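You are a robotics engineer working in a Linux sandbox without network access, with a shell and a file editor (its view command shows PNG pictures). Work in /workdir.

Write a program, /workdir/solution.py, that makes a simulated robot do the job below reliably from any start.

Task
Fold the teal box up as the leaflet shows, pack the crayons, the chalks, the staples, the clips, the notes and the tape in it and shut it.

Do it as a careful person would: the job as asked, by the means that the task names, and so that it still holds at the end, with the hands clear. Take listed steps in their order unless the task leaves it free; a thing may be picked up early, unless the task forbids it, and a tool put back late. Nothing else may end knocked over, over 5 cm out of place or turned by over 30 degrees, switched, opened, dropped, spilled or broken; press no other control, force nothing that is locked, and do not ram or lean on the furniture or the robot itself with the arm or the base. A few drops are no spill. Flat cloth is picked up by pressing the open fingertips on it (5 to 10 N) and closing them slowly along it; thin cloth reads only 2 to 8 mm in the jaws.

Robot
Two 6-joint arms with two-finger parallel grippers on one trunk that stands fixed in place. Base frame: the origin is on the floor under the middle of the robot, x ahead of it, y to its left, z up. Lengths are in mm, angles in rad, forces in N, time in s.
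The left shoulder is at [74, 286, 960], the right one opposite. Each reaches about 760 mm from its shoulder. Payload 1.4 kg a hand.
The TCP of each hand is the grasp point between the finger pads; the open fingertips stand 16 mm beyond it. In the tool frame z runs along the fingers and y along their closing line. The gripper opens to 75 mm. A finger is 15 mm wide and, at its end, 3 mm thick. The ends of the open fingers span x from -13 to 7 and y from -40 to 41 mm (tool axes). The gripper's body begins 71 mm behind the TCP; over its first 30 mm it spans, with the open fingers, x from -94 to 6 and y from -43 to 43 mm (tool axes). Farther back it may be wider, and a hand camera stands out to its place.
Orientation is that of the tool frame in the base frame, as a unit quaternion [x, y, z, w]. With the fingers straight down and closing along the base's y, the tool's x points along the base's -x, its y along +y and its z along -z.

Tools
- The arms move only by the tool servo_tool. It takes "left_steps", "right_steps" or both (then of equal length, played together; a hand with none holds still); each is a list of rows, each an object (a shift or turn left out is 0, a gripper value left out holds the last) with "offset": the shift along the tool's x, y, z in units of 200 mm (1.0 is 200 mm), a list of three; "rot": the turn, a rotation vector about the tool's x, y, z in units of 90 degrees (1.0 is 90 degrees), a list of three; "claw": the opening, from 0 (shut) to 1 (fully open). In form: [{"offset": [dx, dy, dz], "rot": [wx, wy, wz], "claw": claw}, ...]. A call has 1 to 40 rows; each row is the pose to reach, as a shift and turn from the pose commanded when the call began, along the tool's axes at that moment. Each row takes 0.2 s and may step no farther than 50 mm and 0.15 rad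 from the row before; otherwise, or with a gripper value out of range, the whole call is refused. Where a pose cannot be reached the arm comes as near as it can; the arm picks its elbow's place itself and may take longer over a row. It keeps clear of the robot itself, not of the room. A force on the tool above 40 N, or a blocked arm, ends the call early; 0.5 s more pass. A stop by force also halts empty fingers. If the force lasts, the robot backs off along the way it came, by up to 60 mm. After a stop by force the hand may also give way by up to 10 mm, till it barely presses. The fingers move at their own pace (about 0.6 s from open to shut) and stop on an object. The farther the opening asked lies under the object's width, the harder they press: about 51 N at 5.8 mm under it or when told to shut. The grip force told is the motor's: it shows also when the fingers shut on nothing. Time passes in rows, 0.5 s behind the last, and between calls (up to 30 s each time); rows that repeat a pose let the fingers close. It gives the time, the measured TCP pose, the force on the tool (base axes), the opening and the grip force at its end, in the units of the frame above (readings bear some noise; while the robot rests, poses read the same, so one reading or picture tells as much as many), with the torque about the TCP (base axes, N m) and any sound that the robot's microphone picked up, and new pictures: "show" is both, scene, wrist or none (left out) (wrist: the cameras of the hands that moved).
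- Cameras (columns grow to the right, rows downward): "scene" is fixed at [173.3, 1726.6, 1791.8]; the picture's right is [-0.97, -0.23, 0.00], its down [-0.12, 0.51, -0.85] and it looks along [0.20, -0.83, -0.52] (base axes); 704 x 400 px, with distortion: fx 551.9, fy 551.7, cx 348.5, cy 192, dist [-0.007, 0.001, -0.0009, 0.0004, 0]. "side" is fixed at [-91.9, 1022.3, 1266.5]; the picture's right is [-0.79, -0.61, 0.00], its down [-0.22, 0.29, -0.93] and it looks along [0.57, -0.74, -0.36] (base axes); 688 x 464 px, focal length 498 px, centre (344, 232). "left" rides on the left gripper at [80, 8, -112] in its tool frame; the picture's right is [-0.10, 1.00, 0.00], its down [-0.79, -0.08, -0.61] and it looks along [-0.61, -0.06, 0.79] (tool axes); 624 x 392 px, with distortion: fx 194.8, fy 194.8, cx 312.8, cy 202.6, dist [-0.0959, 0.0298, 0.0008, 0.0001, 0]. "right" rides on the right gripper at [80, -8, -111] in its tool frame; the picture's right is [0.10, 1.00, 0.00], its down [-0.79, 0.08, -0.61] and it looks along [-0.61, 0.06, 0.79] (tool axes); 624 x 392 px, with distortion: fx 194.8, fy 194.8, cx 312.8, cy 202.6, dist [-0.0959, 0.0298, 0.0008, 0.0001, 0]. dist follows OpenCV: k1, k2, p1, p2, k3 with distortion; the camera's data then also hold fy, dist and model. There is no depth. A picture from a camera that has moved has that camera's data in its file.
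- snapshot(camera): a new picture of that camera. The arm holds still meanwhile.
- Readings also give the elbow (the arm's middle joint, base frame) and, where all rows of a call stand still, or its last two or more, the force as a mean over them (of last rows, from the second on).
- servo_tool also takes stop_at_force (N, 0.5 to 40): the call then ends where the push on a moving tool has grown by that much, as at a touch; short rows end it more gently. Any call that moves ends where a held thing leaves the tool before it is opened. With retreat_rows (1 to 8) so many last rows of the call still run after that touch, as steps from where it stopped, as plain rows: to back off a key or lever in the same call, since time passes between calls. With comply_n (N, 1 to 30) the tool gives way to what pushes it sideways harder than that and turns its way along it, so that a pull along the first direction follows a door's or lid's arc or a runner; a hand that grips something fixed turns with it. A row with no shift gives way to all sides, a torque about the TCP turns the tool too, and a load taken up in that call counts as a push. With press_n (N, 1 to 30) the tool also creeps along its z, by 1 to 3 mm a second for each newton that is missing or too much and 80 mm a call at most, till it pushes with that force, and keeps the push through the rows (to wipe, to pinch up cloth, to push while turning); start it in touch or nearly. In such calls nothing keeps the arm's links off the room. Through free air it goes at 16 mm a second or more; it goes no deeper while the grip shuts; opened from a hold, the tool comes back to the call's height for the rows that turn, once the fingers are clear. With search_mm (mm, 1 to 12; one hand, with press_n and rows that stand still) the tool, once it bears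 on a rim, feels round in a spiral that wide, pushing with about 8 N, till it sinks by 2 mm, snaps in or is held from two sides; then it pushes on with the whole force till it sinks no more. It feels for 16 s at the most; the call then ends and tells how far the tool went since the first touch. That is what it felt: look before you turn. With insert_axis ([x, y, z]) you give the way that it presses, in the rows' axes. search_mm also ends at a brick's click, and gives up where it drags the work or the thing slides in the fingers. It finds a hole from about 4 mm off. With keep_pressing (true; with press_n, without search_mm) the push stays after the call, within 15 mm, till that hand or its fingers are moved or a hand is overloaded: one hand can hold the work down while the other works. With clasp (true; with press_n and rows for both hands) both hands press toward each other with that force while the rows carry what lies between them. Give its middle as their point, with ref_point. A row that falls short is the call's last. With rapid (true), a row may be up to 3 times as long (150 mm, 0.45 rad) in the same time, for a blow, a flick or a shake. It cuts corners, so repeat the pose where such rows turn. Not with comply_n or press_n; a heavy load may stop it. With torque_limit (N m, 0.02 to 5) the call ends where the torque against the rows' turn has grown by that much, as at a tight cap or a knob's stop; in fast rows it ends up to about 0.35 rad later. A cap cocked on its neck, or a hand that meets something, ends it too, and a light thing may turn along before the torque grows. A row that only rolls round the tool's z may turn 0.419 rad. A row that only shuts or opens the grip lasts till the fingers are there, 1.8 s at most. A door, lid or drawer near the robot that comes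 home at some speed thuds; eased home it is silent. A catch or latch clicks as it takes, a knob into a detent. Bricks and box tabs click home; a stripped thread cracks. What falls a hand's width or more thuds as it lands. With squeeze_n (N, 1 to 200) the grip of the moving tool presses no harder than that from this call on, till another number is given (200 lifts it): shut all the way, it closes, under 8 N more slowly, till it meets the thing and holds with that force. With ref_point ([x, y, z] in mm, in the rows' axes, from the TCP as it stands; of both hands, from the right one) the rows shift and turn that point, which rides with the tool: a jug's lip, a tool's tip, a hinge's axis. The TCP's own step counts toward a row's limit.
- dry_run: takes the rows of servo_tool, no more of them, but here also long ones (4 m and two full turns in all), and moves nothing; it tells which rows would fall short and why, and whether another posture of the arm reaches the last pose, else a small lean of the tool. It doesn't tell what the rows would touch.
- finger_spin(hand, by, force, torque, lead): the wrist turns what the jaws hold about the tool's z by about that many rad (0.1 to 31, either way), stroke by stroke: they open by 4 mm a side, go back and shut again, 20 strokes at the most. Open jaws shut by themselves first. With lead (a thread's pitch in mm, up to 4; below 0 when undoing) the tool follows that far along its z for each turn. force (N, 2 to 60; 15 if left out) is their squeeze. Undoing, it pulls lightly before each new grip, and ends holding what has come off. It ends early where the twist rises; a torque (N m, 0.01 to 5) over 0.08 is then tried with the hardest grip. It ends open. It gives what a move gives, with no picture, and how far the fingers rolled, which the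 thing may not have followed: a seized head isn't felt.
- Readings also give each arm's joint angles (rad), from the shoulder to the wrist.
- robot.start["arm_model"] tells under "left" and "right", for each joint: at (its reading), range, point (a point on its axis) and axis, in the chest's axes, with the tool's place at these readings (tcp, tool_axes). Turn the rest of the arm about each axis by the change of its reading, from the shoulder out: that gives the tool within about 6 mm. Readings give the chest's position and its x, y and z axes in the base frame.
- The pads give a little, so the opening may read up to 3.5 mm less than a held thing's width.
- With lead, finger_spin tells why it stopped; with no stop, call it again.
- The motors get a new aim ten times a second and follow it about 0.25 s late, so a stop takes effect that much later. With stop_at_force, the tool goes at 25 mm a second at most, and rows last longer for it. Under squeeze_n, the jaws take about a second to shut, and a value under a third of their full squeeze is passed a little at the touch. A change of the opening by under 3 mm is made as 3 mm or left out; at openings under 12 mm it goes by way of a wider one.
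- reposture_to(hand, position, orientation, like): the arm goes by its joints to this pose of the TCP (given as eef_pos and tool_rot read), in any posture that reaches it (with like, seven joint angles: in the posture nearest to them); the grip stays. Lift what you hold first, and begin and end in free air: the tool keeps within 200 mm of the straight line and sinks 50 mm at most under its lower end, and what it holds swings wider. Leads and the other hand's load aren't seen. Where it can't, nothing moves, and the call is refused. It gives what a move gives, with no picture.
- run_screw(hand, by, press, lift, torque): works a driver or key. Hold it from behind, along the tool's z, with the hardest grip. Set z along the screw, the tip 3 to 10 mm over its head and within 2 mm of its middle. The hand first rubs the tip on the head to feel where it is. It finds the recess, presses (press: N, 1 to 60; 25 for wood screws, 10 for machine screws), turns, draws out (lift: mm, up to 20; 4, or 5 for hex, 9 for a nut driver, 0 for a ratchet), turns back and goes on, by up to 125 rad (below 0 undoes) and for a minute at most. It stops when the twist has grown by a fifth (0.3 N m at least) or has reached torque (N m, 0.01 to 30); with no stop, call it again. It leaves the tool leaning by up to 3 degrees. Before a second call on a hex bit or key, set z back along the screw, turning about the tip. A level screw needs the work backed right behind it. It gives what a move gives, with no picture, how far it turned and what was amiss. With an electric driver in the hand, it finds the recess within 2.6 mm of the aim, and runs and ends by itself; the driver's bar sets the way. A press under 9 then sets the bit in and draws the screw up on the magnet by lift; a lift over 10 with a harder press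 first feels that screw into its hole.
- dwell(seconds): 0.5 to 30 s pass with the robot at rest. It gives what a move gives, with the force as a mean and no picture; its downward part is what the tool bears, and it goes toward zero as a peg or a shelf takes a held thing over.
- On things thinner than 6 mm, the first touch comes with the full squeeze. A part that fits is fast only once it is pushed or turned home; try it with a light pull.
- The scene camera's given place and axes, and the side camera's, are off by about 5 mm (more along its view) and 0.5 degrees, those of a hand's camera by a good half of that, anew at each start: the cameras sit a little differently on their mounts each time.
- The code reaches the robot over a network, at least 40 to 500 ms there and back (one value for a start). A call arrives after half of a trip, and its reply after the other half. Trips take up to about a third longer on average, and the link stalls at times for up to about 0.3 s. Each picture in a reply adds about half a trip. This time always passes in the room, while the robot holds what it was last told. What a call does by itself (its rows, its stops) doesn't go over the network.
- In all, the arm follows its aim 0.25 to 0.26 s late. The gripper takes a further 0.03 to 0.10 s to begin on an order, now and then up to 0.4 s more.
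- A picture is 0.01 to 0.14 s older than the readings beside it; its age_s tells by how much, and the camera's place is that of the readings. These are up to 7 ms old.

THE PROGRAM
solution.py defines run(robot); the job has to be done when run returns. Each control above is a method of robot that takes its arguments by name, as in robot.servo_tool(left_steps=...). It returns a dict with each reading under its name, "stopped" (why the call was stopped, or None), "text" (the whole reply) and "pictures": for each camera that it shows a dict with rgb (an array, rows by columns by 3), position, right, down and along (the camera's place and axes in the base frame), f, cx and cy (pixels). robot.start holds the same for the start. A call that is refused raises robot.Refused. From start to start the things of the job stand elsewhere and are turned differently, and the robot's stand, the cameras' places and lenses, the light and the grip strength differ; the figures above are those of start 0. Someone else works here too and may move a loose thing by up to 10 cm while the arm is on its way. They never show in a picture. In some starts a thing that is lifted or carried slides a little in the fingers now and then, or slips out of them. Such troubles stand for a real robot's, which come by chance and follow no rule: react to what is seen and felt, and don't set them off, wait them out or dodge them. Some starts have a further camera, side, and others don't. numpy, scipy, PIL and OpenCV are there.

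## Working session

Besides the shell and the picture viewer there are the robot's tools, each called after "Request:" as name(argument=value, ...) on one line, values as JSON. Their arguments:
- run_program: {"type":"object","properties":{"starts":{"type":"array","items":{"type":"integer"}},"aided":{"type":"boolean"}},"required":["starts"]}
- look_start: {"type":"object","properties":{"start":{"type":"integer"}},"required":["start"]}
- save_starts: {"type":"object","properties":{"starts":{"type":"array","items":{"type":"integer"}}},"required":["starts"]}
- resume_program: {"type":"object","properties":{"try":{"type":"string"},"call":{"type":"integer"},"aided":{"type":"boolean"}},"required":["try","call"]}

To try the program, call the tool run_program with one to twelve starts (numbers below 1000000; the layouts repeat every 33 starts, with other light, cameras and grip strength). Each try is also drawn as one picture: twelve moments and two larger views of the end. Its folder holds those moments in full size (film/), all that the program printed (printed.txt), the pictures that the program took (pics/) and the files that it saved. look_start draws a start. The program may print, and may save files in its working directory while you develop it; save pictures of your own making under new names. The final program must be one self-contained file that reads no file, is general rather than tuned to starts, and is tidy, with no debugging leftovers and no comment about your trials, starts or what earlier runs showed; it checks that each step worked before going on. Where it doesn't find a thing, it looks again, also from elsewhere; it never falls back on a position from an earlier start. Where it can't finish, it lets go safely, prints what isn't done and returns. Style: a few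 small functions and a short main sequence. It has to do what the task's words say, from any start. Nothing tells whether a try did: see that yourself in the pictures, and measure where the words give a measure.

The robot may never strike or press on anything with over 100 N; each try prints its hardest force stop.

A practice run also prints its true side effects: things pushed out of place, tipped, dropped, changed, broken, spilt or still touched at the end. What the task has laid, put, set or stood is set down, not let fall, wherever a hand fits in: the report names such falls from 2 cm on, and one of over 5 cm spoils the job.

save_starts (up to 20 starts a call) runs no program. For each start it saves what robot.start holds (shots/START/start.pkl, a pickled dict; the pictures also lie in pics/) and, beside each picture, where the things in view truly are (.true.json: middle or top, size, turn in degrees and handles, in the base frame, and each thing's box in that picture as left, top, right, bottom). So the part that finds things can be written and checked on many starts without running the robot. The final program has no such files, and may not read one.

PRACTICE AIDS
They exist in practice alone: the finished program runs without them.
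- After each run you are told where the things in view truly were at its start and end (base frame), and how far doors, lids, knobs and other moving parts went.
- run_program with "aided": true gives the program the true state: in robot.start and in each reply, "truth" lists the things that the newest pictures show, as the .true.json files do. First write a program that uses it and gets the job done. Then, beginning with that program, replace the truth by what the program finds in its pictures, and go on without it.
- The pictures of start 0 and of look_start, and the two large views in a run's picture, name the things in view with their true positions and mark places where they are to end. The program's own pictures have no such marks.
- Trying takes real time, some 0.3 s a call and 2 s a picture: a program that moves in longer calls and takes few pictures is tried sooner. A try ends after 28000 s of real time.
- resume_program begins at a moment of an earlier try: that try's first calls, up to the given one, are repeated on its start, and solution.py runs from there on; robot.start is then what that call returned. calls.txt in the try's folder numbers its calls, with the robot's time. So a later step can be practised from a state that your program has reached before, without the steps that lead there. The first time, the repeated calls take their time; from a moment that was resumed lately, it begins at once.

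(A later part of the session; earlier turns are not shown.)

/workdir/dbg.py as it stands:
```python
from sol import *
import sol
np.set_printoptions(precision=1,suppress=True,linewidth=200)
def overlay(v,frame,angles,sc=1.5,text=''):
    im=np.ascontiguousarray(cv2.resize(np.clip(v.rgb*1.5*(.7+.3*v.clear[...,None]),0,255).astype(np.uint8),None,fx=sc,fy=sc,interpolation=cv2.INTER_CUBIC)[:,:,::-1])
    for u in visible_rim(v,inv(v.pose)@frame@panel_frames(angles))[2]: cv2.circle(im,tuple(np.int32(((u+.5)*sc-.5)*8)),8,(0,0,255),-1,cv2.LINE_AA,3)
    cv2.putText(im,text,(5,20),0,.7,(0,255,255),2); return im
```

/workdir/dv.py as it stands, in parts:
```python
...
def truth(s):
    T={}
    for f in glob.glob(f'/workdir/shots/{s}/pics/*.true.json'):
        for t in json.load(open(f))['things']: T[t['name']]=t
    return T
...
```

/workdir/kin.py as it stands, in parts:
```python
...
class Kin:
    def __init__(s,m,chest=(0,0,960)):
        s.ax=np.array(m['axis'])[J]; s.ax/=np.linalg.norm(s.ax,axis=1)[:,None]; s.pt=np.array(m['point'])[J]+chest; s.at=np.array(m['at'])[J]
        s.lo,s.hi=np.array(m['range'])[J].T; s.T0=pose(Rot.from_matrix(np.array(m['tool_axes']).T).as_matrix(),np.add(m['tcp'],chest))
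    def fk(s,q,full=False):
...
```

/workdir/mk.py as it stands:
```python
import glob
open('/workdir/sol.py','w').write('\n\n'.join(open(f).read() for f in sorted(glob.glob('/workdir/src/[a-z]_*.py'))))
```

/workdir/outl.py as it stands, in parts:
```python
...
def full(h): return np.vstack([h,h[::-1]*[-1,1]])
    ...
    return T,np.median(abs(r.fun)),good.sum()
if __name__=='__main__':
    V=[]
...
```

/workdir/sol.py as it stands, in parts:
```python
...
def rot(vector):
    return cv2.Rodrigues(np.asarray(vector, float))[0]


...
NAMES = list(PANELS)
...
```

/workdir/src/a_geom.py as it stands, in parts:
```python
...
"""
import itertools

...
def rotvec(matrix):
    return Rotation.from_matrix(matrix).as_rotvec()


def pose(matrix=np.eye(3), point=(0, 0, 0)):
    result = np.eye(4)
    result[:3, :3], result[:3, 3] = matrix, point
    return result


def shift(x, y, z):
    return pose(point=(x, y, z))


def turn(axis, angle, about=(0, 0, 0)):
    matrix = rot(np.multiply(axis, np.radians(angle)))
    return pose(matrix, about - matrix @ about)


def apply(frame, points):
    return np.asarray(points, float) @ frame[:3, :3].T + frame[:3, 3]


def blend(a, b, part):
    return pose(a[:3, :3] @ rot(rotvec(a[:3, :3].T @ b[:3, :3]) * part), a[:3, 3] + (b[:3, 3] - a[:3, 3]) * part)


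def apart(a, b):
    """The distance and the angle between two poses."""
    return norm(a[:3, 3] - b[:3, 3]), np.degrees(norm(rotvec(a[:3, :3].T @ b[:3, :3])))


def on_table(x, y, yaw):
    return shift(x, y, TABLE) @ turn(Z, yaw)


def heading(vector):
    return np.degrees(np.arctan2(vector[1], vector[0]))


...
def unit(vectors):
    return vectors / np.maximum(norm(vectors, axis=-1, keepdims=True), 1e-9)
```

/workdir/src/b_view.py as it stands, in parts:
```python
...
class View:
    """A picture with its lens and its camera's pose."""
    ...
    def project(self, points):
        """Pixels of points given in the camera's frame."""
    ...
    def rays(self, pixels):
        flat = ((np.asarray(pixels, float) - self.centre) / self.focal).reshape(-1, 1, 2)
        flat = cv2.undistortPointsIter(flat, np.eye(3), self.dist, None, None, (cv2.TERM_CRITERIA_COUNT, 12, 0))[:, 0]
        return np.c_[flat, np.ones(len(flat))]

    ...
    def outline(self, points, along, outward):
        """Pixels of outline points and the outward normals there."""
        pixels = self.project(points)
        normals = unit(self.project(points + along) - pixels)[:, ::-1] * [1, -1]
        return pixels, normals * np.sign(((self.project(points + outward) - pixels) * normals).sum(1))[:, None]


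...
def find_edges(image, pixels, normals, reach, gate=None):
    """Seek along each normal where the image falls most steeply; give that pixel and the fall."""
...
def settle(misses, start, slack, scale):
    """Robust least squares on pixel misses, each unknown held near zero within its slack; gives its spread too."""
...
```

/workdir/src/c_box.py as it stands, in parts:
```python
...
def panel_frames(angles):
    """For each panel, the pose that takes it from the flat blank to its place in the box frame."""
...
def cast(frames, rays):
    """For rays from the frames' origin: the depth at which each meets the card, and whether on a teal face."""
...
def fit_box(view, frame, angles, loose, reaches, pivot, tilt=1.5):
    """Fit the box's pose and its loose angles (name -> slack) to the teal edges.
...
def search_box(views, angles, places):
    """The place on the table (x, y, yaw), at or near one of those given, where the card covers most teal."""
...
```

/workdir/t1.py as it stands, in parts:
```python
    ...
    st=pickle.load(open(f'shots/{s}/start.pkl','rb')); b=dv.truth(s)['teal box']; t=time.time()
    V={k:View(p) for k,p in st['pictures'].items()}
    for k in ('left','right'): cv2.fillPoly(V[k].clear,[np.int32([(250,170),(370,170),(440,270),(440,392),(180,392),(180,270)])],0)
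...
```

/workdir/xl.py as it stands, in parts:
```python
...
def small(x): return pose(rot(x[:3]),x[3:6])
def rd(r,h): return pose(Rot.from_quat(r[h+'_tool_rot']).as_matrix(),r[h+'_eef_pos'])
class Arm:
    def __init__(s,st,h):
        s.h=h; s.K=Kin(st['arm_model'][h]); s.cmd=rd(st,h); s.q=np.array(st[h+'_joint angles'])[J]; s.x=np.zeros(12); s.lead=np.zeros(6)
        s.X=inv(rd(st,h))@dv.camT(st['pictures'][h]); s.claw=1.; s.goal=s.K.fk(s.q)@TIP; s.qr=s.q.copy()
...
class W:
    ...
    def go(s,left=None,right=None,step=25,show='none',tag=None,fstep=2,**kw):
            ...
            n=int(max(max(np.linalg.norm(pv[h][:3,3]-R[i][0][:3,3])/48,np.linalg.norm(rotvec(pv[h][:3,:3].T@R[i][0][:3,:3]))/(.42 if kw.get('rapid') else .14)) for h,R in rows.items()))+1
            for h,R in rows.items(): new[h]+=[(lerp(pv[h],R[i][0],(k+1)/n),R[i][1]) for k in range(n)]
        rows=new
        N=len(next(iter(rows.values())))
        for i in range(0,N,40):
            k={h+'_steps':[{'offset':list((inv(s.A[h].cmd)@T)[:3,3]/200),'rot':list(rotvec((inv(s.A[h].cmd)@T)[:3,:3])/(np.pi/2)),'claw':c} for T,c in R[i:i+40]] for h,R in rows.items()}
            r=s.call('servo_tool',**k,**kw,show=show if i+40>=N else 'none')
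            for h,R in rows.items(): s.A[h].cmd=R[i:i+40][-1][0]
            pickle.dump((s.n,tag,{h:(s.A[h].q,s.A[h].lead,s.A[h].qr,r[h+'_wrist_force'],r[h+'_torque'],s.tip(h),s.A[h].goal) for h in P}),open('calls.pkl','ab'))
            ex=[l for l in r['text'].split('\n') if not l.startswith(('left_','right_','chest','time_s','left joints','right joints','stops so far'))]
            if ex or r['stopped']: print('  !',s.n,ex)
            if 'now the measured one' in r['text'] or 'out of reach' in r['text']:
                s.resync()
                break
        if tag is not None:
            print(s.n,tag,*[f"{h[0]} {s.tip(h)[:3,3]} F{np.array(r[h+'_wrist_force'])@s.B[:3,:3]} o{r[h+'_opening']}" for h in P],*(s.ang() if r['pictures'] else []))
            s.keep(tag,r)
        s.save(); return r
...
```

View /workdir/v/a.png

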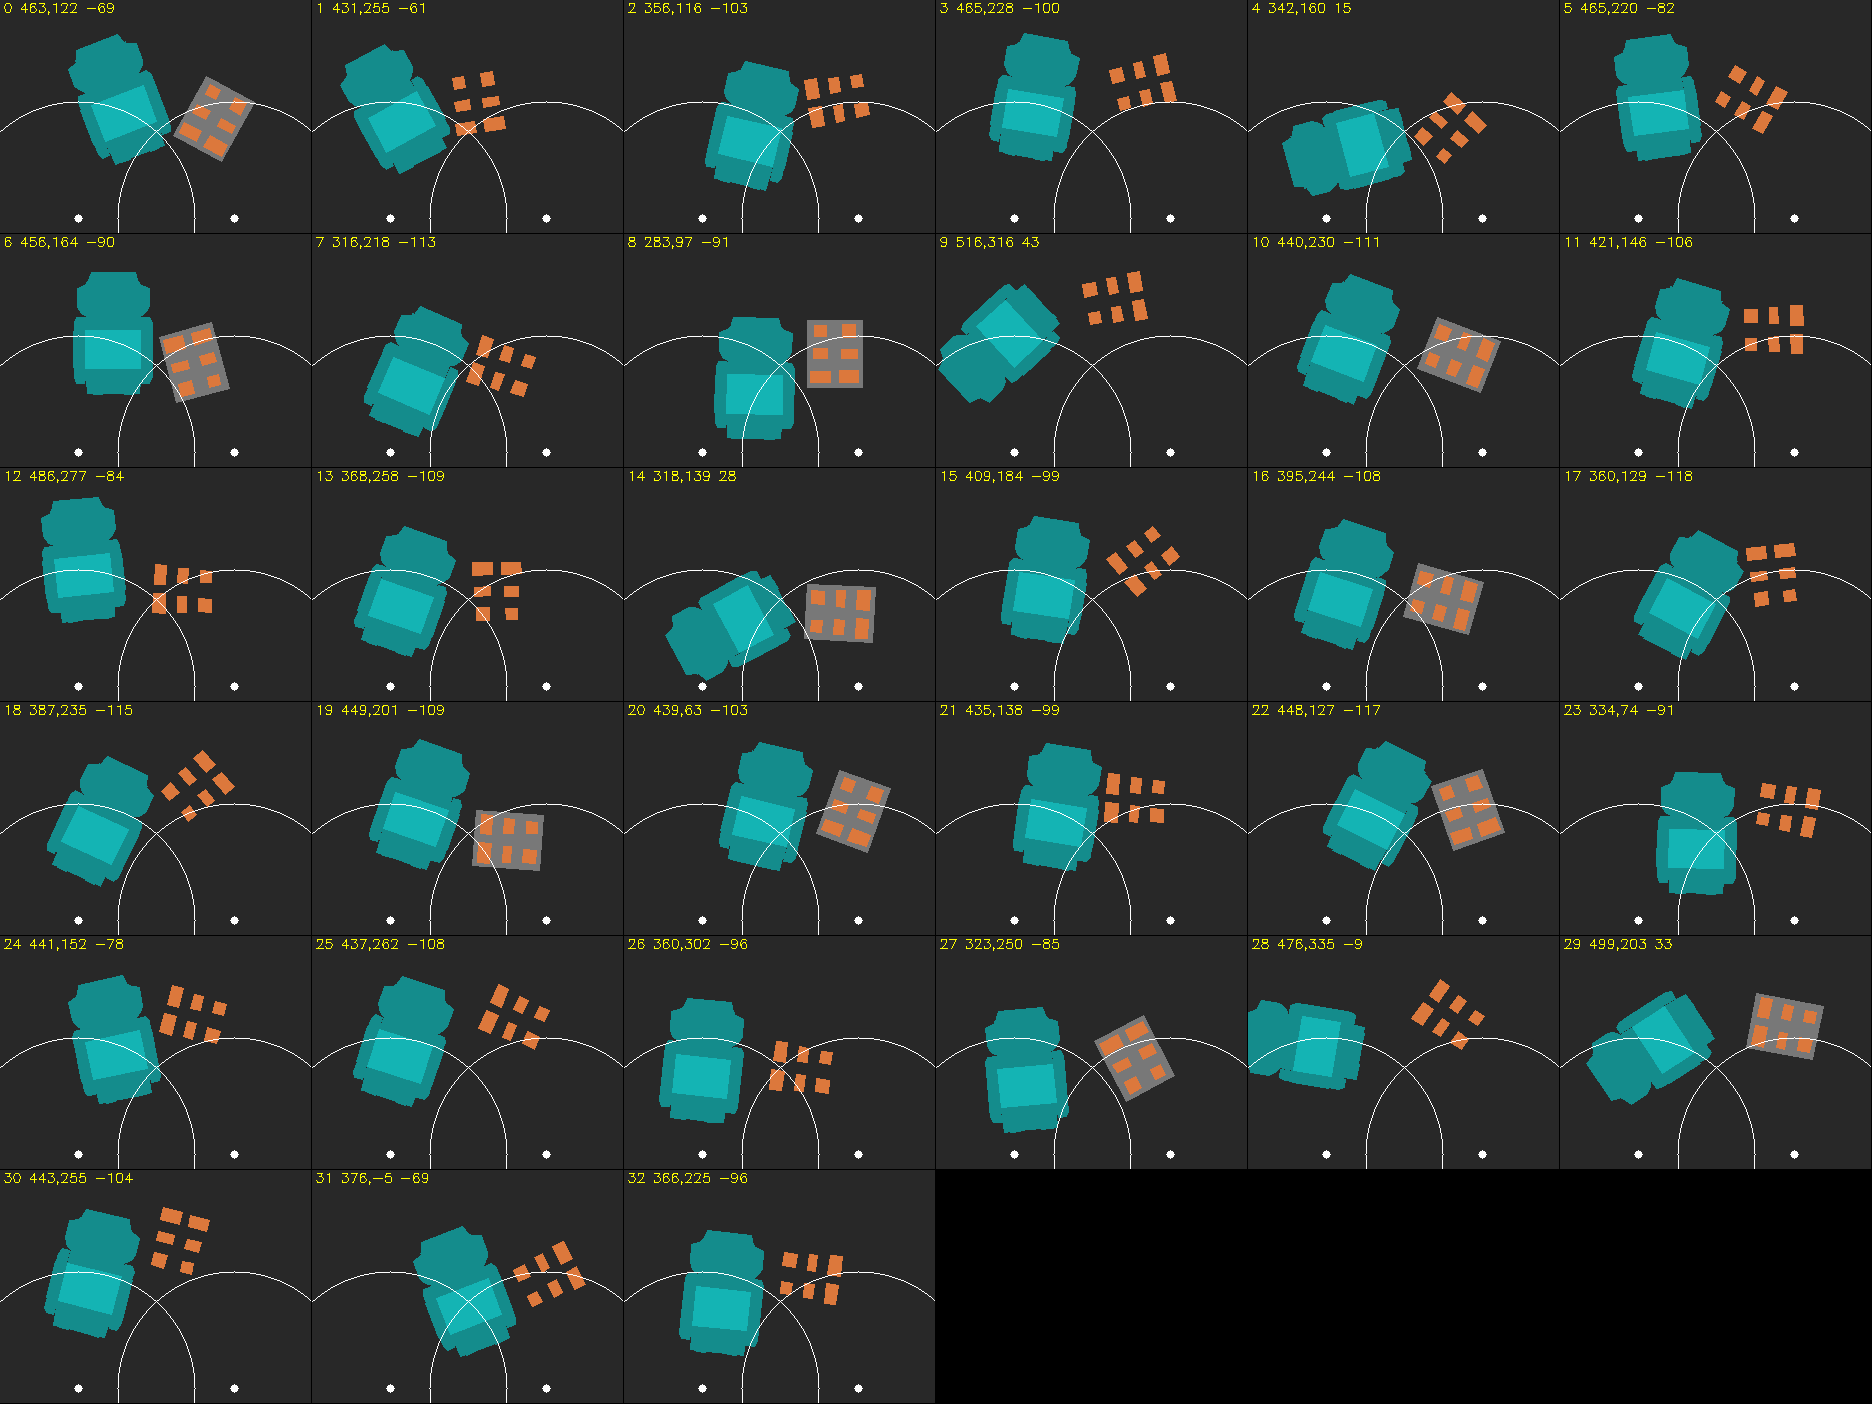

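```bash
cd /workdir/src; cat > d_arm.py <<'E'
# ---------------------------------------------------------------- the arms

JOINTS = [0, 1, 3, 4, 5, 6]
STIFFNESS = np.array([80, 80, 80, 10, 10, 10]) * 1e3         # N mm per rad
STICTION = np.array([4.5, 13, 10, 9, 7.5, 7.5]) / 1e3        # rad by which a joint trails its command
FINGER_END, JAWS = 16.0, 75.0
FINGER_OUTLINE = np.array([(-27.1, 0, -28), (-6.8, 0, -2), (5.2, 0, 0), (5.2, 3.1, 0), (5, 5.6, -14), (5, 8.7, -30)])
FINGER = np.array([(x, y, z) for xs, ys, z in (((-7, 5), (0, 3), 0), ((-70, 6), (0, 20), -76)) for x in xs for y in ys])
BODY = np.array(list(itertools.product((-94, 8), (-45, 45), (-74, -150))))
CAMERA = np.array(list(itertools.product((55, 105), (-30, 30), (-111, -151))))

Aim = collections.namedtuple('Aim', 'pose gap push', defaults=(None, None, (0, 0, 0)))


def hand_parts(gap):
    """The corners of the fingers, the gripper's body and the camera, in the frame of the fingertips."""
    return [(FINGER + Y * gap / 2) * [1, side, 1] for side in (1, -1)] + [BODY, CAMERA]


def pointing(point, yaw, pitch=0, roll=0):
    """The fingertips at a point, pointing down and by pitch toward yaw."""
    return pose(Rotation.from_euler('ZYZ', [yaw, 180 - pitch, roll], degrees=True).as_matrix(), point)


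class Arm:
    """One arm: its kinematics, what was learnt of its errors and what it was last told.  Poses are the fingertips'."""

    def __init__(self, start, name):
        model = start['arm_model'][name]
        chest = np.round(start['chest position'], -1)
        self.name = name
        self.axes = unit(np.array(model['axis'])[JOINTS])
        self.pivots = np.array(model['point'])[JOINTS] + chest
        self.rest = np.array(model['at'])[JOINTS]
        self.low, self.high = np.array(model['range'])[JOINTS].T
        tool = Rotation.from_matrix(np.array(model['tool_axes']).T).as_matrix()
        self.home = pose(tool, model['tcp'] + chest) @ shift(0, 0, FINGER_END)
        self.shoulder = np.r_[self.pivots[0, :2], self.pivots[1, 2]]
        self.offsets, self.drift = np.zeros(6), np.zeros(6)
        self.gap = JAWS
        self.note(start)
        self.restart(start)
        self.mount = inv(self.command @ shift(0, 0, FINGER_END)) @ View(start['pictures'][name]).pose

    def note(self, reply):
        self.read = np.array(reply[self.name + '_joint angles'])[JOINTS]
        self.opening = reply[self.name + '_opening']
        self.force = np.array(reply[self.name + '_wrist_force'])

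    def restart(self, reply):
        """Go on from the measured pose, as the robot does after a stop."""
        self.command = pose(Rotation.from_quat(reply[self.name + '_tool_rot']).as_matrix(), reply[self.name + '_eef_pos'])
        self.joints, self.lead, self.push = self.read, np.zeros(6), np.zeros(3)
        self.goal = self.tip()

    def forward(self, joints):
        """The nominal pose at these joints, and how its point moves with each."""
        frame, axes, pivots = np.eye(4), [], []
        for axis, pivot, angle in zip(self.axes, self.pivots, np.degrees(joints - self.rest)):
            axes.append(frame[:3, :3] @ axis)
            pivots.append(apply(frame, pivot))
            frame = frame @ turn(axis, angle, pivot)
        frame = frame @ self.home
        return frame, np.cross(axes, frame[:3, 3] - pivots)

    def tip(self, joints=None):
        return self.forward((self.read if joints is None else joints) + self.offsets)[0]

    def solve(self, poses):
        """The joints for each of the poses, and how much room each leaves to the arm's limits (rad)."""
        sign, upper, fore, bend = np.sign(self.axes[0, 2]), 264.0, 252.2, 0.2402
        across, along = poses[..., :3, 0], poses[..., :3, 2]
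        wrist = poses[..., :3, 3] - 44 * across - (166.4 + FINGER_END) * along - self.shoulder
        out = unit(wrist * [1, 1, 0])
        slope = np.arctan2((along * out).sum(-1), along[..., 2]) % (2 * np.pi)
        normal = out * np.cos(slope)[..., None] - Z * np.sin(slope)[..., None]
        radius = norm(wrist[..., :2], axis=-1) - 20 - 74 * np.sin(slope)
        height = wrist[..., 2] - 74 * np.cos(slope)
        stretch = (radius ** 2 + height ** 2 - upper ** 2 - fore ** 2) / (2 * upper * fore)
        elbow = np.arccos(np.clip(stretch, -1, 1))
        lift = np.arctan2(radius, height) - np.arctan2(fore * np.sin(elbow), upper + fore * np.cos(elbow))
        roll = np.arctan2((across * np.cross(along, normal)).sum(-1), (across * normal).sum(-1))
        joints = np.stack([sign * np.arctan2(out[..., 1], out[..., 0]), lift, elbow + bend, slope - lift - elbow - bend,
                           np.arccos(sign * (along * np.cross(Z, out)).sum(-1)), sign * roll], -1) - self.offsets
        room = np.minimum(joints - self.low, self.high - joints).min(-1)
        return joints, np.minimum(room, 2 * (0.98 - stretch))

    def nearest(self, target):
        """The joints for a pose, the hand leaning and rolling just as much as it takes to get there."""
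        leans = np.radians(np.r_[0:70:0.25, 0:-50:-0.25])
        poses = np.repeat(target[None], len(leans), 0)
        side = unit(np.cross(target[:3, 3] - self.shoulder, Z))
        poses[:, :3, :3] = Rotation.from_rotvec(np.outer(leans, side)).as_matrix() @ target[:3, :3]
        for _ in range(2):
            roll = self.solve(poses)[0][:, 5]
            excess = (roll - np.clip(roll, self.low[5] + 0.04, self.high[5] - 0.04)) * np.sign(self.axes[0, 2])
            poses[:, :3, :3] = poses[:, :3, :3] @ Rotation.from_rotvec(np.outer(-excess, Z)).as_matrix()
        joints, room = self.solve(poses)
        return np.clip(joints[np.argmin(abs(leans) + 1e3 * np.maximum(0.02 - room, 0))], self.low, self.high)

    def line(self, aims, step):
        """Rows of joints, gap and push that go straight from aim to aim, by step mm at a time."""
        rows = []
        for target, gap, push in aims:
            target, push = self.goal if target is None else target, np.array(push, float)
            self.gap = self.gap if gap is None else gap
            distance, angle = apart(self.goal, target)
            count = int(np.ceil(max(distance / step, angle / min(7, 0.6 * step), norm(push - self.push) / 3, 1)))
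            rows += [(self.nearest(blend(self.goal, target, part)), self.gap, self.push + (push - self.push) * part)
                     for part in np.arange(1, count + 1) / count]
            self.goal, self.push = target, push
        return rows

    def swing(self, target, gap=None):
        """Rows that go to a pose joint by joint, never lower than at either end."""
        ends = np.array([self.joints, self.nearest(target)])
        self.goal, self.push, self.gap = self.tip(ends[1]), np.zeros(3), self.gap if gap is None else gap
        heights = [self.tip(joints)[2, 3] for joints in ends]
        count = int(np.ceil(max(apart(self.tip(ends[0]), self.goal)[0] / 35, np.ptp(ends, axis=0).max() / 0.11, 1)))
        rows = []
        for part in np.arange(1, count + 1) / count:
            joints = ends[0] + (ends[1] - ends[0]) * part
            sag = heights[0] + (heights[1] - heights[0]) * part - self.tip(joints)[2, 3]
            rows.append((self.nearest(shift(0, 0, sag) @ self.tip(joints)) if sag > 1 else joints, self.gap, self.push))
        return rows

    def order(self, joints, push):
        """The pose to command so that the soft joints come to these angles and press with this force."""
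        self.lead = np.clip(self.lead + 3 * (joints - self.joints), -STICTION, STICTION)
        self.joints = joints
        asked = joints + self.lead + self.drift + self.forward(joints)[1] @ push / STIFFNESS
        return self.forward(np.clip(asked, self.low + 0.006, self.high - 0.006))[0] @ shift(0, 0, -FINGER_END)

    def view(self, picture):
        """The hand camera's picture, placed by the corrected kinematics and with the hand itself masked."""
        view = View(picture)
        view.pose = self.tip() @ self.mount
        for corners in hand_parts(self.opening)[:3]:
            cv2.fillConvexPoly(view.clear, cv2.convexHull(np.int32(view.project(apply(inv(self.mount), corners)))), 0)
        view.clear = cv2.erode(view.clear, np.ones((7, 7), np.uint8), borderValue=0)
        return view

    def fit_mount(self, views):
        """Correct the camera's place on the hand by where the open fingers show in these pictures."""
        dark = -np.mean([view.rgb.max(2) for view in views], 0)
        corners = FINGER_OUTLINE + Y * self.opening / 2
        pieces = [(a + (b - a) * part, unit(b - a)) for a, b in zip(corners, corners[1:])
                  for part in (np.linspace(0.15, 0.85, 6) if norm(b - a) > 5 else [0.5])]
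        points, along = (np.vstack([part, part * [1, -1, 1]]) for part in map(np.array, zip(*pieces)))
        points, along, change = apply(inv(self.mount), points), along @ self.mount[:3, :3], np.zeros(3)
        outward = np.cross(unit(points), along) * np.repeat([1, -1], len(pieces))[:, None]
        for reach in (12, 8, 4, 2):
            pixels, normals = views[0].outline(points - change, along, outward)
            edges, fall = find_edges(dark, pixels, normals, reach)
            change = settle(lambda x: ((views[0].project(points - x) - edges) * normals).sum(1)[fall > 6],
                            change, np.full(3, 4.0), reach / 8)[0]
        self.mount = self.mount @ shift(*change)


class Rig:
    """Both arms, moved through the robot's calls."""

    def __init__(self, robot):
        self.robot = robot
        self.left, self.right = self.arms = [Arm(robot.start, name) for name in ('left', 'right')]

    def play(self, tracks, **options):
        """Play each arm's rows together; tells whether they ran to their end."""
        count = max(map(len, tracks.values()))
        orders, last = [], {arm: arm.command for arm in tracks}
        for index in range(count):
            rows = {arm: rows[min(index, len(rows) - 1)] for arm, rows in tracks.items()}
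            ahead = {arm: arm.order(joints, push) for arm, (joints, _, push) in rows.items()}
            pieces = 1 + int(max(max(np.divide(apart(last[arm], ahead[arm]), (48, 8.2))) for arm in tracks))
            orders += [{arm: (blend(last[arm], ahead[arm], (k + 1) / pieces), rows[arm][1]) for arm in tracks}
                       for k in range(pieces)]
            last = ahead
        for index in range(0, len(orders), 40):
            batch, steps = orders[index:index + 40], {}
            for arm in tracks:
                moves = [(inv(arm.command) @ order[arm][0], order[arm][1]) for order in batch]
                steps[arm.name + '_steps'] = [
                    {'offset': list(move[:3, 3] / 200), 'rot': list(rotvec(move[:3, :3]) / (np.pi / 2)),
                     'claw': float(np.clip(gap / JAWS, 0, 1))} for move, gap in moves]
                arm.command = batch[-1][arm][0]
            reply = self.robot.servo_tool(**steps, **options)
            for arm in self.arms:
                arm.note(reply)
            if 'now the measured one' in reply['text'] or 'out of reach' in reply['text']:
                for arm in self.arms:
                    arm.restart(reply)
                return False
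        return True

    def move(self, arm, aims, step=25, **options):
        return self.play({arm: arm.line(aims, step)}, **options)

    def travel(self, arm, target, gap=None):
        return self.play({arm: arm.swing(target, gap)})

    def picture(self, arm):
        """What a hand's camera sees once the arm has come to rest."""
        self.robot.dwell(seconds=0.5)
        reply = self.robot.snapshot(camera=arm.name)
        arm.note(reply)
        return arm.view(reply['pictures'][arm.name])
E
sed -i 's/^import itertools/import collections\nimport itertools/' a_geom.py; cd ..; python3 mk.py
cat >> dbg.py <<'E'
import pickle,time,sys
class Proxy:
    """counts calls, keeps truth"""
    def __init__(s,rb,n=0,T=None): s.rb=rb; s.start=rb.start; s.Refused=rb.Refused; s.n=n; s.T=T or {}; s.fresh={}; s.note(rb.start)
    def note(s,r):
        s.r=r
        if r.get('truth'): s.fresh={t['name'].replace('teal box ',''):t for t in r['truth']}; s.T.update(s.fresh)
    def __getattr__(s,f):
        def call(**k):
            r=getattr(s.rb,f)(**k); s.n+=1; s.note(r)
            ex=[l for l in r['text'].split('\n') if not l.startswith(('left_','right_','chest','time_s','left joints','right joints','stops so far'))]
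            if f=='servo_tool' and (ex or r['stopped']): print('  !',s.n,[e[:150] for e in ex])
            return r
        return call
    def ang(s):
        b=s.fresh.get('teal box'); sh=lambda k:''.join(w[0] for w in k.split()) if ' ' in k else k
        return ' '.join(f"{sh(k)}:{t['now']:.0f}" for k,t in s.fresh.items() if abs(t.get('now',0))>=1)+(f" box {b['centre'][0]:.0f},{b['centre'][1]:.0f},{b['centre'][2]:.0f} {b['yaw']:.0f} t{b['tilt']:.0f}" if b else '')
E
cat > solution.py <<'E'
import sys; sys.path.insert(0,'/workdir')
from dbg import *
def run(robot):
    rb=Proxy(robot); rig=Rig(rb); A={n:0 for n in NAMES}
    V=[View(p) if k not in ('left','right') else getattr(rig,k).view(p) for k,p in robot.start['pictures'].items()]
    pl,c=search_box(V,A,itertools.product(range(250,600,50),range(-100,450,50),range(0,360,20))); B=on_table(*pl); print(pl,c,rb.ang())
    out={'truth':rb.T['teal box']}
    for arm,g in ((rig.left,1),(rig.right,-1)):
        park=arm.goal; D=[]; Vs=[]
        c=B[:3,3]; yaw=heading(c-arm.shoulder)
        for r,t,z,pi,ro in ((0,0,170,15,0),(-20,40*g,110,10,60*g),(0,0,100,40,10*g),(20,-40*g,110,20,-50*g),(-80,0,100,0,0),(-60,-60*g,140,10,-90*g),(-40,0,110,10,90*g),(0,0,170,15,0)):
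            rig.travel(arm,pointing(c+turn(Z,yaw)[:3,:3]@[r,t,z],yaw,pi,ro),JAWS); v=rig.picture(arm); Vs.append(v)
            F,_,sp,sh=fit_box(v,B,A,{},(24,16,8,4,2),apply(inv(B),arm.tip()[:3,3]),4)
            D.append((arm.read,arm.joints,arm.lead,inv(F)@v.pose,sp,sh)); print(arm.name,round(sh,2),sp,(arm.joints-arm.read)*1000,apart(arm.tip(),arm.goal)[0].round(1))
        m=arm.mount; arm.fit_mount(Vs); print(arm.mount[:3,3]-m[:3,3]); out[arm.name]=(arm,D)
        rig.travel(arm,park if g<0 else pointing([250,480,1000],45))
    print(rb.r.keys()); pickle.dump(out,open('cal.pkl','wb'))
E
python3 - <<'E'
from dbg import *
st=pickle.load(open('shots/15/start.pkl','rb')); print(st.keys())
for h in ('left','right'):
    a=Arm(st,h); print(apart(a.tip(),a.command@shift(0,0,16)), (a.solve(a.tip()[None])[0]-a.read)*1000,a.shoulder,a.nearest(a.tip())-a.read)
    m=a.mount; v=a.view(st['pictures'][h]); a.fit_mount([v]); print(a.mount[:3,3]-m[:3,3])
cv2.imwrite('v/a.png',overlay(v,on_table(409,184,-99),{n:0 for n in NAMES},1))
E
```

```text
dict_keys(['stopped', 'text', 'time_s', 'left_eef_pos', 'left_tool_rot', 'left_wrist_force', 'left_torque', 'left_opening', 'left_gripper_force', 'left_joint angles', 'left_elbow', 'right_eef_pos', 'right_tool_rot', 'right_wrist_force', 'right_torque', 'right_opening', 'right_gripper_force', 'right_joint angles', 'right_elbow', 'chest position', 'chest axes', 'pictures', 'arm_model'])
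(np.float64(0.4686051902246879), np.float64(0.029061612676525135)) [[ 0.   0.2 -0.9  0.6 -0.  -0. ]] [ 60. 300. 960.] [ 0.  0. -0.  0. -0. -0.]
[ 2.5 -1.8  0.2]
(np.float64(0.16644841750486045), np.float64(0.05620129817440548)) [[ 0.  -0.  -0.4  0.2 -0.1 -0.1]] [  60. -300.  960.] [ 0. -0. -0.  0. -0. -0.]
[ 5.4 -0.7  1.5]
```

```bash
cd /workdir; sed -i 's/np.repeat(\[1, -1\], len(pieces))/np.repeat([-1, 1], len(pieces))/' src/d_arm.py; python3 mk.py; python3 - <<'E'
from dbg import *
st=pickle.load(open('shots/15/start.pkl','rb'))
for h in ('right','left'):
    a=Arm(st,h)
    m=a.mount; v=a.view(st['pictures'][h]); a.fit_mount([v]); print(a.mount[:3,3]-m[:3,3])
cv2.imwrite('v/a.png',overlay(a.view(st['pictures'][h]),on_table(409,184,-99),{n:0 for n in NAMES},1))
E
```

```text
[-1.5  1.3 -0.9]
[ 3.1  5.1 -4.9]
```

Request:
run_program(starts=[15,21,9], aided=true)

```text
start 15: the program crashed; ended at 6 s after 3 calls; force stops 0; side effects: none; picture: runs/023_start15/film.png
truly, at the start (base frame, mm): teal box middle [409.0, 184.0, 741.0], turned -99.0 degrees; crayons middle [448.0, -168.0, 761.0], turned 40.0 degrees; teal box inside top [410.0, 183.0, 743.0], turned -99.0 degrees; chalks middle [532.0, -97.0, 761.0], turned 40.0 degrees; staples middle [504.0, -235.0, 760.0], turned 40.0 degrees; clips middle [589.0, -165.0, 761.0], turned 40.0 degrees; notes middle [561.0, -303.0, 761.0], turned 40.0 degrees; tape middle [645.0, -232.0, 761.0], turned 40.0 degrees; teal box right front ear middle [290.0, 73.0, 741.0], turned to -0.0 degrees (shut 90.0, open 0.0); teal box right side middle [387.0, 56.0, 741.0], turned to 0.0 degrees (shut 90.0, open 0.0); teal box front wall middle [313.0, 200.0, 741.0], turned to -0.0 degrees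 (shut 90.0, open 0.0); teal box wall top middle [288.0, 204.0, 741.0], turned to -0.0 degrees (shut 90.0, open 0.0); teal box inner wall middle [263.0, 208.0, 741.0], turned to -0.0 degrees (shut 90.0, open 0.0); teal box right back ear middle [482.0, 41.0, 741.0], turned to 0.0 degrees (shut 90.0, open 0.0); teal box back wall middle [504.0, 168.0, 741.0], turned to -0.0 degrees (shut 90.0, open 0.0); teal box left front ear middle [332.0, 327.0, 741.0], turned to -0.0 degrees (shut 90.0, open 0.0)
truly, at the end (base frame, mm): teal box middle [409.0, 184.0, 741.0], turned -99.0 degrees; crayons middle [448.0, -168.0, 761.0], turned 40.0 degrees; teal box inside top [410.0, 183.0, 743.0], turned -99.0 degrees; chalks middle [532.0, -97.0, 761.0], turned 40.0 degrees; staples middle [504.0, -235.0, 760.0], turned 40.0 degrees; clips middle [589.0, -165.0, 761.0], turned 40.0 degrees; notes middle [561.0, -303.0, 761.0], turned 40.0 degrees; tape middle [645.0, -232.0, 761.0], turned 40.0 degrees; teal box front wall middle [313.0, 200.0, 741.0], turned to -0.0 degrees (shut 90.0, open 0.0); teal box back wall middle [504.0, 168.0, 741.0], turned to -0.0 degrees (shut 90.0, open 0.0); teal box wall top middle [288.0, 204.0, 741.0], turned to -0.0 degrees (shut 90.0, open 0.0); teal box right side middle [387.0, 56.0, 741.0], turned to 0.0 degrees (shut 90.0, open 0.0); teal box left side middle [430.0, 311.0, 741.0], turned to 0.0 degrees (shut 90.0, open 0.0); teal box inner wall middle [263.0, 208.0, 741.0], turned to -0.0 degrees (shut 90.0, open 0.0); teal box right front ear middle [290.0, 73.0, 741.0], turned to -0.0 degrees (shut 90.0, open 0.0); teal box right back ear middle [482.0, 41.0, 741.0], turned to 0.0 degrees (shut 90.0, open 0.0)
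truly, parts that move: teal box right front ear turns from 90 (shut) to 0 (open) degrees: -0 at the start, -0 to -0 on the way, -0 at the end; teal box right side turns from 90 (shut) to 0 (open) degrees: 0 at the start, 0 to 0 on the way, 0 at the end; teal box front wall turns from 90 (shut) to 0 (open) degrees: -0 at the start, -0 to -0 on the way, -0 at the end; teal box wall top turns from 90 (shut) to 0 (open) degrees: -0 at the start, -0 to -0 on the way, -0 at the end; teal box inner wall turns from 90 (shut) to 0 (open) degrees: -0 at the start, -0 to -0 on the way, -0 at the end; teal box right back ear turns from 90 (shut) to 0 (open) degrees: 0 at the start, 0 to 0 on the way, 0 at the end; teal box back wall turns from 90 (shut) to 0 (open) degrees: -0 at the start, -0 to -0 on the way, -0 at the end; teal box left front ear turns from 90 (shut) to 0 (open) degrees: -0 at the start, -0 to -0 on the way, -0 at the end
[409.  169.6 261.3] 0.7104305028915405  box 409,184,741 -99 t0
Traceback (most recent call last):
  File "solution.py", line 12, in run
    rig.travel(arm,pointing(c+turn(Z,yaw)[:3,:3]@[r,t,z],yaw,pi,ro),JAWS); v=rig.picture(arm); Vs.append(v)
                                                                             ~~~~~~~~~~~^^^^^
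  File "/workdir/sol.py", line 526, in picture
    arm.note(reply)
    ~~~~~~~~^^^^^^^
  File "/workdir/sol.py", line 367, in note
    self.read = np.array(reply[self.name + '_joint angles'])[JOINTS]
                         ~~~~~^^^^^^^^^^^^^^^^^^^^^^^^^^^^^
KeyError: 'left_joint angles'

start 21: the program crashed; ended at 6 s after 3 calls; force stops 0; side effects: none; picture: runs/023_start21/film.png
truly, at the start (base frame, mm): teal box middle [435.0, 138.0, 741.0], turned -99.0 degrees; crayons middle [475.0, -75.0, 761.0], turned -4.0 degrees; teal box inside top [437.0, 137.0, 743.0], turned -99.0 degrees; chalks middle [585.0, -82.0, 761.0], turned -4.0 degrees; staples middle [469.0, -162.0, 760.0], turned -4.0 degrees; clips middle [579.0, -170.0, 761.0], turned -4.0 degrees; notes middle [463.0, -250.0, 761.0], turned -4.0 degrees; tape middle [573.0, -257.0, 761.0], turned -4.0 degrees; teal box inner wall middle [289.0, 161.0, 741.0], turned to 0.0 degrees (shut 90.0, open 0.0); teal box right front ear middle [316.0, 26.0, 741.0], turned to -0.0 degrees (shut 90.0, open 0.0); teal box wall top middle [314.0, 157.0, 741.0], turned to -0.0 degrees (shut 90.0, open 0.0); teal box front wall middle [340.0, 153.0, 741.0], turned to -0.0 degrees (shut 90.0, open 0.0); teal box right side middle [414.0, 10.0, 741.0], turned to 0.0 degrees (shut 90.0, open 0.0); teal box left front ear middle [358.0, 281.0, 741.0], turned to -0.0 degrees (shut 90.0, open 0.0); teal box left side middle [456.0, 265.0, 741.0], turned to 0.0 degrees (shut 90.0, open 0.0); teal box right back ear middle [509.0, -5.0, 741.0], turned to 0.0 degrees (shut 90.0, open 0.0)
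truly, at the end (base frame, mm): teal box middle [435.0, 138.0, 741.0], turned -99.0 degrees; crayons middle [475.0, -75.0, 761.0], turned -4.0 degrees; teal box inside top [437.0, 137.0, 743.0], turned -99.0 degrees; chalks middle [585.0, -82.0, 761.0], turned -4.0 degrees; staples middle [469.0, -162.0, 760.0], turned -4.0 degrees; clips middle [579.0, -170.0, 761.0], turned -4.0 degrees; notes middle [463.0, -250.0, 761.0], turned -4.0 degrees; tape middle [573.0, -257.0, 761.0], turned -4.0 degrees; teal box back wall middle [531.0, 122.0, 741.0], turned to -0.0 degrees (shut 90.0, open 0.0); teal box front wall middle [340.0, 153.0, 741.0], turned to -0.0 degrees (shut 90.0, open 0.0); teal box left side middle [456.0, 265.0, 741.0], turned to 0.0 degrees (shut 90.0, open 0.0); teal box wall top middle [314.0, 157.0, 741.0], turned to -0.0 degrees (shut 90.0, open 0.0); teal box right side middle [414.0, 10.0, 741.0], turned to 0.0 degrees (shut 90.0, open 0.0); teal box inner wall middle [289.0, 161.0, 741.0], turned to 0.0 degrees (shut 90.0, open 0.0); teal box left back ear middle [551.0, 250.0, 741.0], turned to 0.0 degrees (shut 90.0, open 0.0); teal box right back ear middle [509.0, -5.0, 741.0], turned to 0.0 degrees (shut 90.0, open 0.0)
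truly, parts that move: teal box inner wall turns from 90 (shut) to 0 (open) degrees: 0 at the start, 0 to 0 on the way, 0 at the end; teal box right front ear turns from 90 (shut) to 0 (open) degrees: -0 at the start, -0 to -0 on the way, -0 at the end; teal box wall top turns from 90 (shut) to 0 (open) degrees: -0 at the start, -0 to -0 on the way, -0 at the end; teal box front wall turns from 90 (shut) to 0 (open) degrees: -0 at the start, -0 to -0 on the way, -0 at the end; teal box right side turns from 90 (shut) to 0 (open) degrees: 0 at the start, 0 to 0 on the way, 0 at the end; teal box left front ear turns from 90 (shut) to 0 (open) degrees: -0 at the start, -0 to -0 on the way, -0 at the end; teal box left side turns from 90 (shut) to 0 (open) degrees: 0 at the start, 0 to 0 on the way, 0 at the end; teal box right back ear turns from 90 (shut) to 0 (open) degrees: 0 at the start, 0 to 0 on the way, 0 at the end
[447.7 142.4 260.8] 0.7650028467178345  box 435,138,741 -99 t0
Traceback (most recent call last):
  File "solution.py", line 12, in run
    rig.travel(arm,pointing(c+turn(Z,yaw)[:3,:3]@[r,t,z],yaw,pi,ro),JAWS); v=rig.picture(arm); Vs.append(v)
                                                                             ~~~~~~~~~~~^^^^^
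  File "/workdir/sol.py", line 526, in picture
    arm.note(reply)
    ~~~~~~~~^^^^^^^
  File "/workdir/sol.py", line 367, in note
    self.read = np.array(reply[self.name + '_joint angles'])[JOINTS]
                         ~~~~~^^^^^^^^^^^^^^^^^^^^^^^^^^^^^
KeyError: 'left_joint angles'

start 9: the program crashed; ended at 6 s after 3 calls; force stops 0; side effects: none; picture: runs/023_start9/film.png
truly, at the start (base frame, mm): teal box middle [516.0, 316.0, 741.0], turned 43.0 degrees; crayons middle [716.0, -165.0, 761.0], turned -170.0 degrees; teal box inside top [515.0, 317.0, 743.0], turned 43.0 degrees; chalks middle [607.0, -184.0, 761.0], turned -170.0 degrees; staples middle [701.0, -79.0, 760.0], turned -170.0 degrees; clips middle [592.0, -97.0, 761.0], turned -170.0 degrees; notes middle [686.0, 8.0, 761.0], turned -170.0 degrees; tape middle [577.0, -11.0, 761.0], turned -170.0 degrees; teal box left side middle [422.0, 227.0, 741.0], turned to 0.0 degrees (shut 90.0, open 0.0); teal box left back ear middle [356.0, 297.0, 741.0], turned to 0.0 degrees (shut 90.0, open 0.0); teal box left front ear middle [490.0, 155.0, 741.0], turned to -0.0 degrees (shut 90.0, open 0.0); teal box left lid wing middle [298.0, 373.0, 741.0], turned to 0.0 degrees (shut 90.0, open 0.0); teal box back wall middle [450.0, 386.0, 741.0], turned to -0.0 degrees (shut 90.0, open 0.0); teal box front wall middle [583.0, 246.0, 741.0], turned to -0.0 degrees (shut 90.0, open 0.0); teal box lid middle [387.0, 453.0, 741.0], turned to -0.0 degrees (shut 90.0, open 0.0); teal box wall top middle [600.0, 227.0, 741.0], turned to -0.0 degrees (shut 90.0, open 0.0)
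truly, at the end (base frame, mm): teal box middle [516.0, 316.0, 741.0], turned 43.0 degrees; crayons middle [716.0, -165.0, 761.0], turned -170.0 degrees; teal box inside top [515.0, 317.0, 743.0], turned 43.0 degrees; chalks middle [607.0, -184.0, 761.0], turned -170.0 degrees; staples middle [701.0, -79.0, 760.0], turned -170.0 degrees; clips middle [592.0, -97.0, 761.0], turned -170.0 degrees; notes middle [686.0, 8.0, 761.0], turned -170.0 degrees; tape middle [577.0, -11.0, 761.0], turned -170.0 degrees; teal box front wall middle [583.0, 246.0, 741.0], turned to -0.0 degrees (shut 90.0, open 0.0); teal box back wall middle [450.0, 386.0, 741.0], turned to -0.0 degrees (shut 90.0, open 0.0); teal box wall top middle [600.0, 227.0, 741.0], turned to -0.0 degrees (shut 90.0, open 0.0); teal box left side middle [422.0, 227.0, 741.0], turned to 0.0 degrees (shut 90.0, open 0.0); teal box right side middle [610.0, 405.0, 741.0], turned to 0.0 degrees (shut 90.0, open 0.0); teal box inner wall middle [618.0, 208.0, 741.0], turned to -0.0 degrees (shut 90.0, open 0.0); teal box left front ear middle [490.0, 155.0, 741.0], turned to -0.0 degrees (shut 90.0, open 0.0); teal box right front ear middle [678.0, 332.0, 741.0], turned to -0.0 degrees (shut 90.0, open 0.0)
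truly, parts that move: teal box left side turns from 90 (shut) to 0 (open) degrees: 0 at the start, 0 to 0 on the way, 0 at the end; teal box left back ear turns from 90 (shut) to 0 (open) degrees: 0 at the start, 0 to 0 on the way, 0 at the end; teal box left front ear turns from 90 (shut) to 0 (open) degrees: -0 at the start, -0 to -0 on the way, -0 at the end; teal box left lid wing turns from 90 (shut) to 0 (open) degrees: 0 at the start, 0 to 0 on the way, 0 at the end; teal box back wall turns from 90 (shut) to 0 (open) degrees: -0 at the start, -0 to -0 on the way, -0 at the end; teal box front wall turns from 90 (shut) to 0 (open) degrees: -0 at the start, -0 to -0 on the way, -0 at the end; teal box lid turns from 90 (shut) to 0 (open) degrees: -0 at the start, -0 to -0 on the way, -0 at the end; teal box wall top turns from 90 (shut) to 0 (open) degrees: -0 at the start, -0 to -0 on the way, -0 at the end
[524.3 309.   46.1] 0.6146842837333679  box 516,316,741 43 t0
Traceback (most recent call last):
  File "solution.py", line 12, in run
    rig.travel(arm,pointing(c+turn(Z,yaw)[:3,:3]@[r,t,z],yaw,pi,ro),JAWS); v=rig.picture(arm); Vs.append(v)
                                                                             ~~~~~~~~~~~^^^^^
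  File "/workdir/sol.py", line 526, in picture
    arm.note(reply)
    ~~~~~~~~^^^^^^^
  File "/workdir/sol.py", line 367, in note
    self.read = np.array(reply[self.name + '_joint angles'])[JOINTS]
                         ~~~~~^^^^^^^^^^^^^^^^^^^^^^^^^^^^^
KeyError: 'left_joint angles'
```

```bash
cd /workdir; python3 - <<'E'
s=open('src/d_arm.py').read()
s=s.replace("""        self.robot.dwell(seconds=0.5)
        reply = self.robot.snapshot(camera=arm.name)
        arm.note(reply)
        return arm.view(reply['pictures'][arm.name])""","""        arm.note(self.robot.dwell(seconds=0.5))
        return arm.view(self.robot.snapshot(camera=arm.name)['pictures'][arm.name])""")
open('src/d_arm.py','w').write(s)
E
python3 mk.py
cat > mock.py <<'E'
"""kinematic stand-in for smoke tests"""
from dbg import *
import dv,copy
class Mock:
    class Refused(Exception): pass
    def __init__(s,n,state=None):
        s.start=pickle.load(open(f'/workdir/shots/{n}/start.pkl','rb')); s.A={h:Arm(s.start,h) for h in ('left','right')}
        b=dv.truth(n)['teal box']; s.B=on_table(*b['centre'][:2],b['yaw']); s.ang={k:0 for k in NAMES}; s.start['truth']=list(dv.truth(n).values()); s.rows=0; s.rays=None
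    def reply(s,pics={}):
        r={'text':'','stopped':None,'pictures':pics}
        for h,a in s.A.items():
            r.update({h+'_joint angles':np.insert(a.read,2,0),h+'_opening':a.opening,h+'_wrist_force':[0,0,0],h+'_torque':[0,0,0],h+'_gripper_force':0,h+'_eef_pos':a.command[:3,3],h+'_tool_rot':Rotation.from_matrix(a.command[:3,:3]).as_quat()})
        return r
    def servo_tool(s,left_steps=None,right_steps=None,**k):
        for h,R in (('left',left_steps),('right',right_steps)):
            if not R: continue
            a=s.A[h]; assert len(R)<=40; P=a.command; s.rows+=len(R)
            for r in R:
                T=a.command@pose(rot(np.array(r['rot'])*np.pi/2),np.array(r['offset'])*200); d,g=apart(P,T); assert d<=50 and g<=8.59,(d,g); assert 0<=r['claw']<=1; P=T
            a.command=P; a.read=a.solve((P@shift(0,0,16))[None])[0][0]; a.opening=R[-1]['claw']*75
        return s.reply()
    def dwell(s,seconds): return s.reply()
    def snapshot(s,camera):
        p=dict(s.start['pictures'][camera])
        if camera in s.A:
            a=s.A[camera]; T=a.tip()@a.mount; p.update(position=T[:3,3],right=T[:3,0],down=T[:3,1],along=T[:3,2])
        v=View(p); H,W=v.teal.shape; px=np.mgrid[:H:2,:W:2].reshape(2,-1).T[:,::-1]
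        d,t=cast(inv(v.pose)@s.B@panel_frames(s.ang),v.rays(px)); im=np.where(t[:,None],[25,85,85],np.where(d[:,None]<1e8,[60,45,30],110)).reshape(H//2,W//2,3)
        p['rgb']=cv2.resize(im.astype(np.uint8),(W,H),interpolation=cv2.INTER_NEAREST); return {'text':'','stopped':None,'pictures':{camera:p}}
if __name__=='__main__':
    import solution,os; os.makedirs('/tmp/m',exist_ok=True); os.chdir('/tmp/m'); m=Mock(int(sys.argv[1])); solution.run(m); print('rows',m.rows)
E
time python3 mock.py 15 | tail -8
```

```text
  ! 44 ['']
right 0.98 [0.14 0.22 0.08 0.56 0.5  0.44] [ -4.48 -13.15  10.62   7.39  -7.39   7.6 ] 4.7
  ! 47 ['']
right 0.93 [0.14 0.18 0.15 1.01 0.82 0.38] [ 4.42 12.72  3.65  8.56  7.6  -7.49] 9.9
[0. 0. 0.]
  ! 50 ['']
dict_keys(['text', 'stopped', 'pictures', 'left_joint angles', 'left_opening', 'left_wrist_force', 'left_torque', 'left_gripper_force', 'left_eef_pos', 'left_tool_rot', 'right_joint angles', 'right_opening', 'right_wrist_force', 'right_torque', 'right_gripper_force', 'right_eef_pos', 'right_tool_rot'])
rows 253
real	0m8.292s
user	0m11.676s
sys	0m0.192s
```

```bash
cd /workdir; sed -i "s/for l in r\['text'\].split('\\\\n') if not l.startswith/for l in r['text'].split('\\\\n') if l and not l.startswith/" dbg.py; python3 - <<'E'
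s=open('mock.py').read()
s=s.replace("assert 0<=r['claw']<=1; P=T","assert 0<=r['claw']<=1; P=T; q=a.solve((P@shift(0,0,16))[None])[0][0]; a.read=np.clip(a.read,q-STICTION,q+STICTION)")
s=s.replace("a.read=a.solve((P@shift(0,0,16))[None])[0][0]; a.opening","a.opening")
open('mock.py','w').write(s)
E
python3 mock.py 9 | cut -c1-120 | tail -20
```

```text
left 0.98 [0.2  0.27 0.13 1.16 0.9  0.33] [ 0.05 -0.09  0.23 -0.15 -0.04 -0.06] 0.0
left 1.0 [0.11 0.23 0.09 0.74 0.4  0.23] [ 0.04  0.02  0.02 -0.05 -0.79 -0.06] 0.2
left 0.97 [0.12 0.14 0.14 0.57 0.5  0.16] [ 0.04 -0.14  0.29 -0.16 -0.05 -0.06] 0.1
left 0.91 [0.09 0.25 0.1  0.68 0.43 0.53] [ 0.13 -0.19  0.42 -0.23 -0.01  0.02] 0.1
left 0.97 [0.14 0.21 0.06 0.43 0.43 0.43] [ 0.05 -0.18  4.5  -0.21 -0.03 -0.06] 1.6
left 0.96 [0.16 0.15 0.06 0.37 0.6  0.4 ] [ 0.23 -0.22  0.51 -0.29 -0.    0.12] 0.1
left 0.98 [0.12 0.19 0.07 0.62 0.49 0.19] [ 0.07  0.03  0.85 -0.08 -0.03 -0.04] 0.4
left 0.98 [0.2  0.27 0.13 1.16 0.9  0.33] [ 0.05 -0.1   0.24 -0.15 -0.03 -0.05] 0.0
[0. 0. 0.]
right 0.96 [0.26 0.42 0.61 2.28 2.17 1.56] [-0.03  1.01 -2.    1.06  0.04  0.07] 0.1
right 0.96 [0.1  0.1  0.05 0.22 0.24 0.26] [-0.13  0.9  -1.26  0.86 -0.06  0.03] 0.3
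right 0.96 [0.08 0.24 0.31 1.36 0.6  0.5 ] [-0.05  1.02 -2.94  1.08  0.02  0.07] 0.5
right 0.97 [0.09 0.22 0.45 2.16 1.04 0.36] [  0.02  21.87 -45.06  23.26   0.1    0.07] 0.1
right 0.98 [0.05 0.07 0.06 0.15 0.27 0.16] [ 1.89  0.34 -0.41  0.14  0.03  0.08] 1.3
right 0.95 [0.13 0.19 0.09 0.32 0.45 0.73] [ 0.02 -4.34 -1.73 -3.09  0.08  0.11] 4.5
right 0.91 [0.1  0.19 0.08 0.46 0.27 0.51] [-0.15  0.67 -1.19  0.59 -0.08  0.01] 0.1
right 0.96 [0.26 0.42 0.61 2.28 2.17 1.56] [-0.03  0.93 -1.84  0.97  0.04  0.07] 0.1
[0. 0. 0.]
dict_keys(['text', 'stopped', 'pictures', 'left_joint angles', 'left_opening', 'left_wrist_force', 'left_torque', 'left_
rows 260
```

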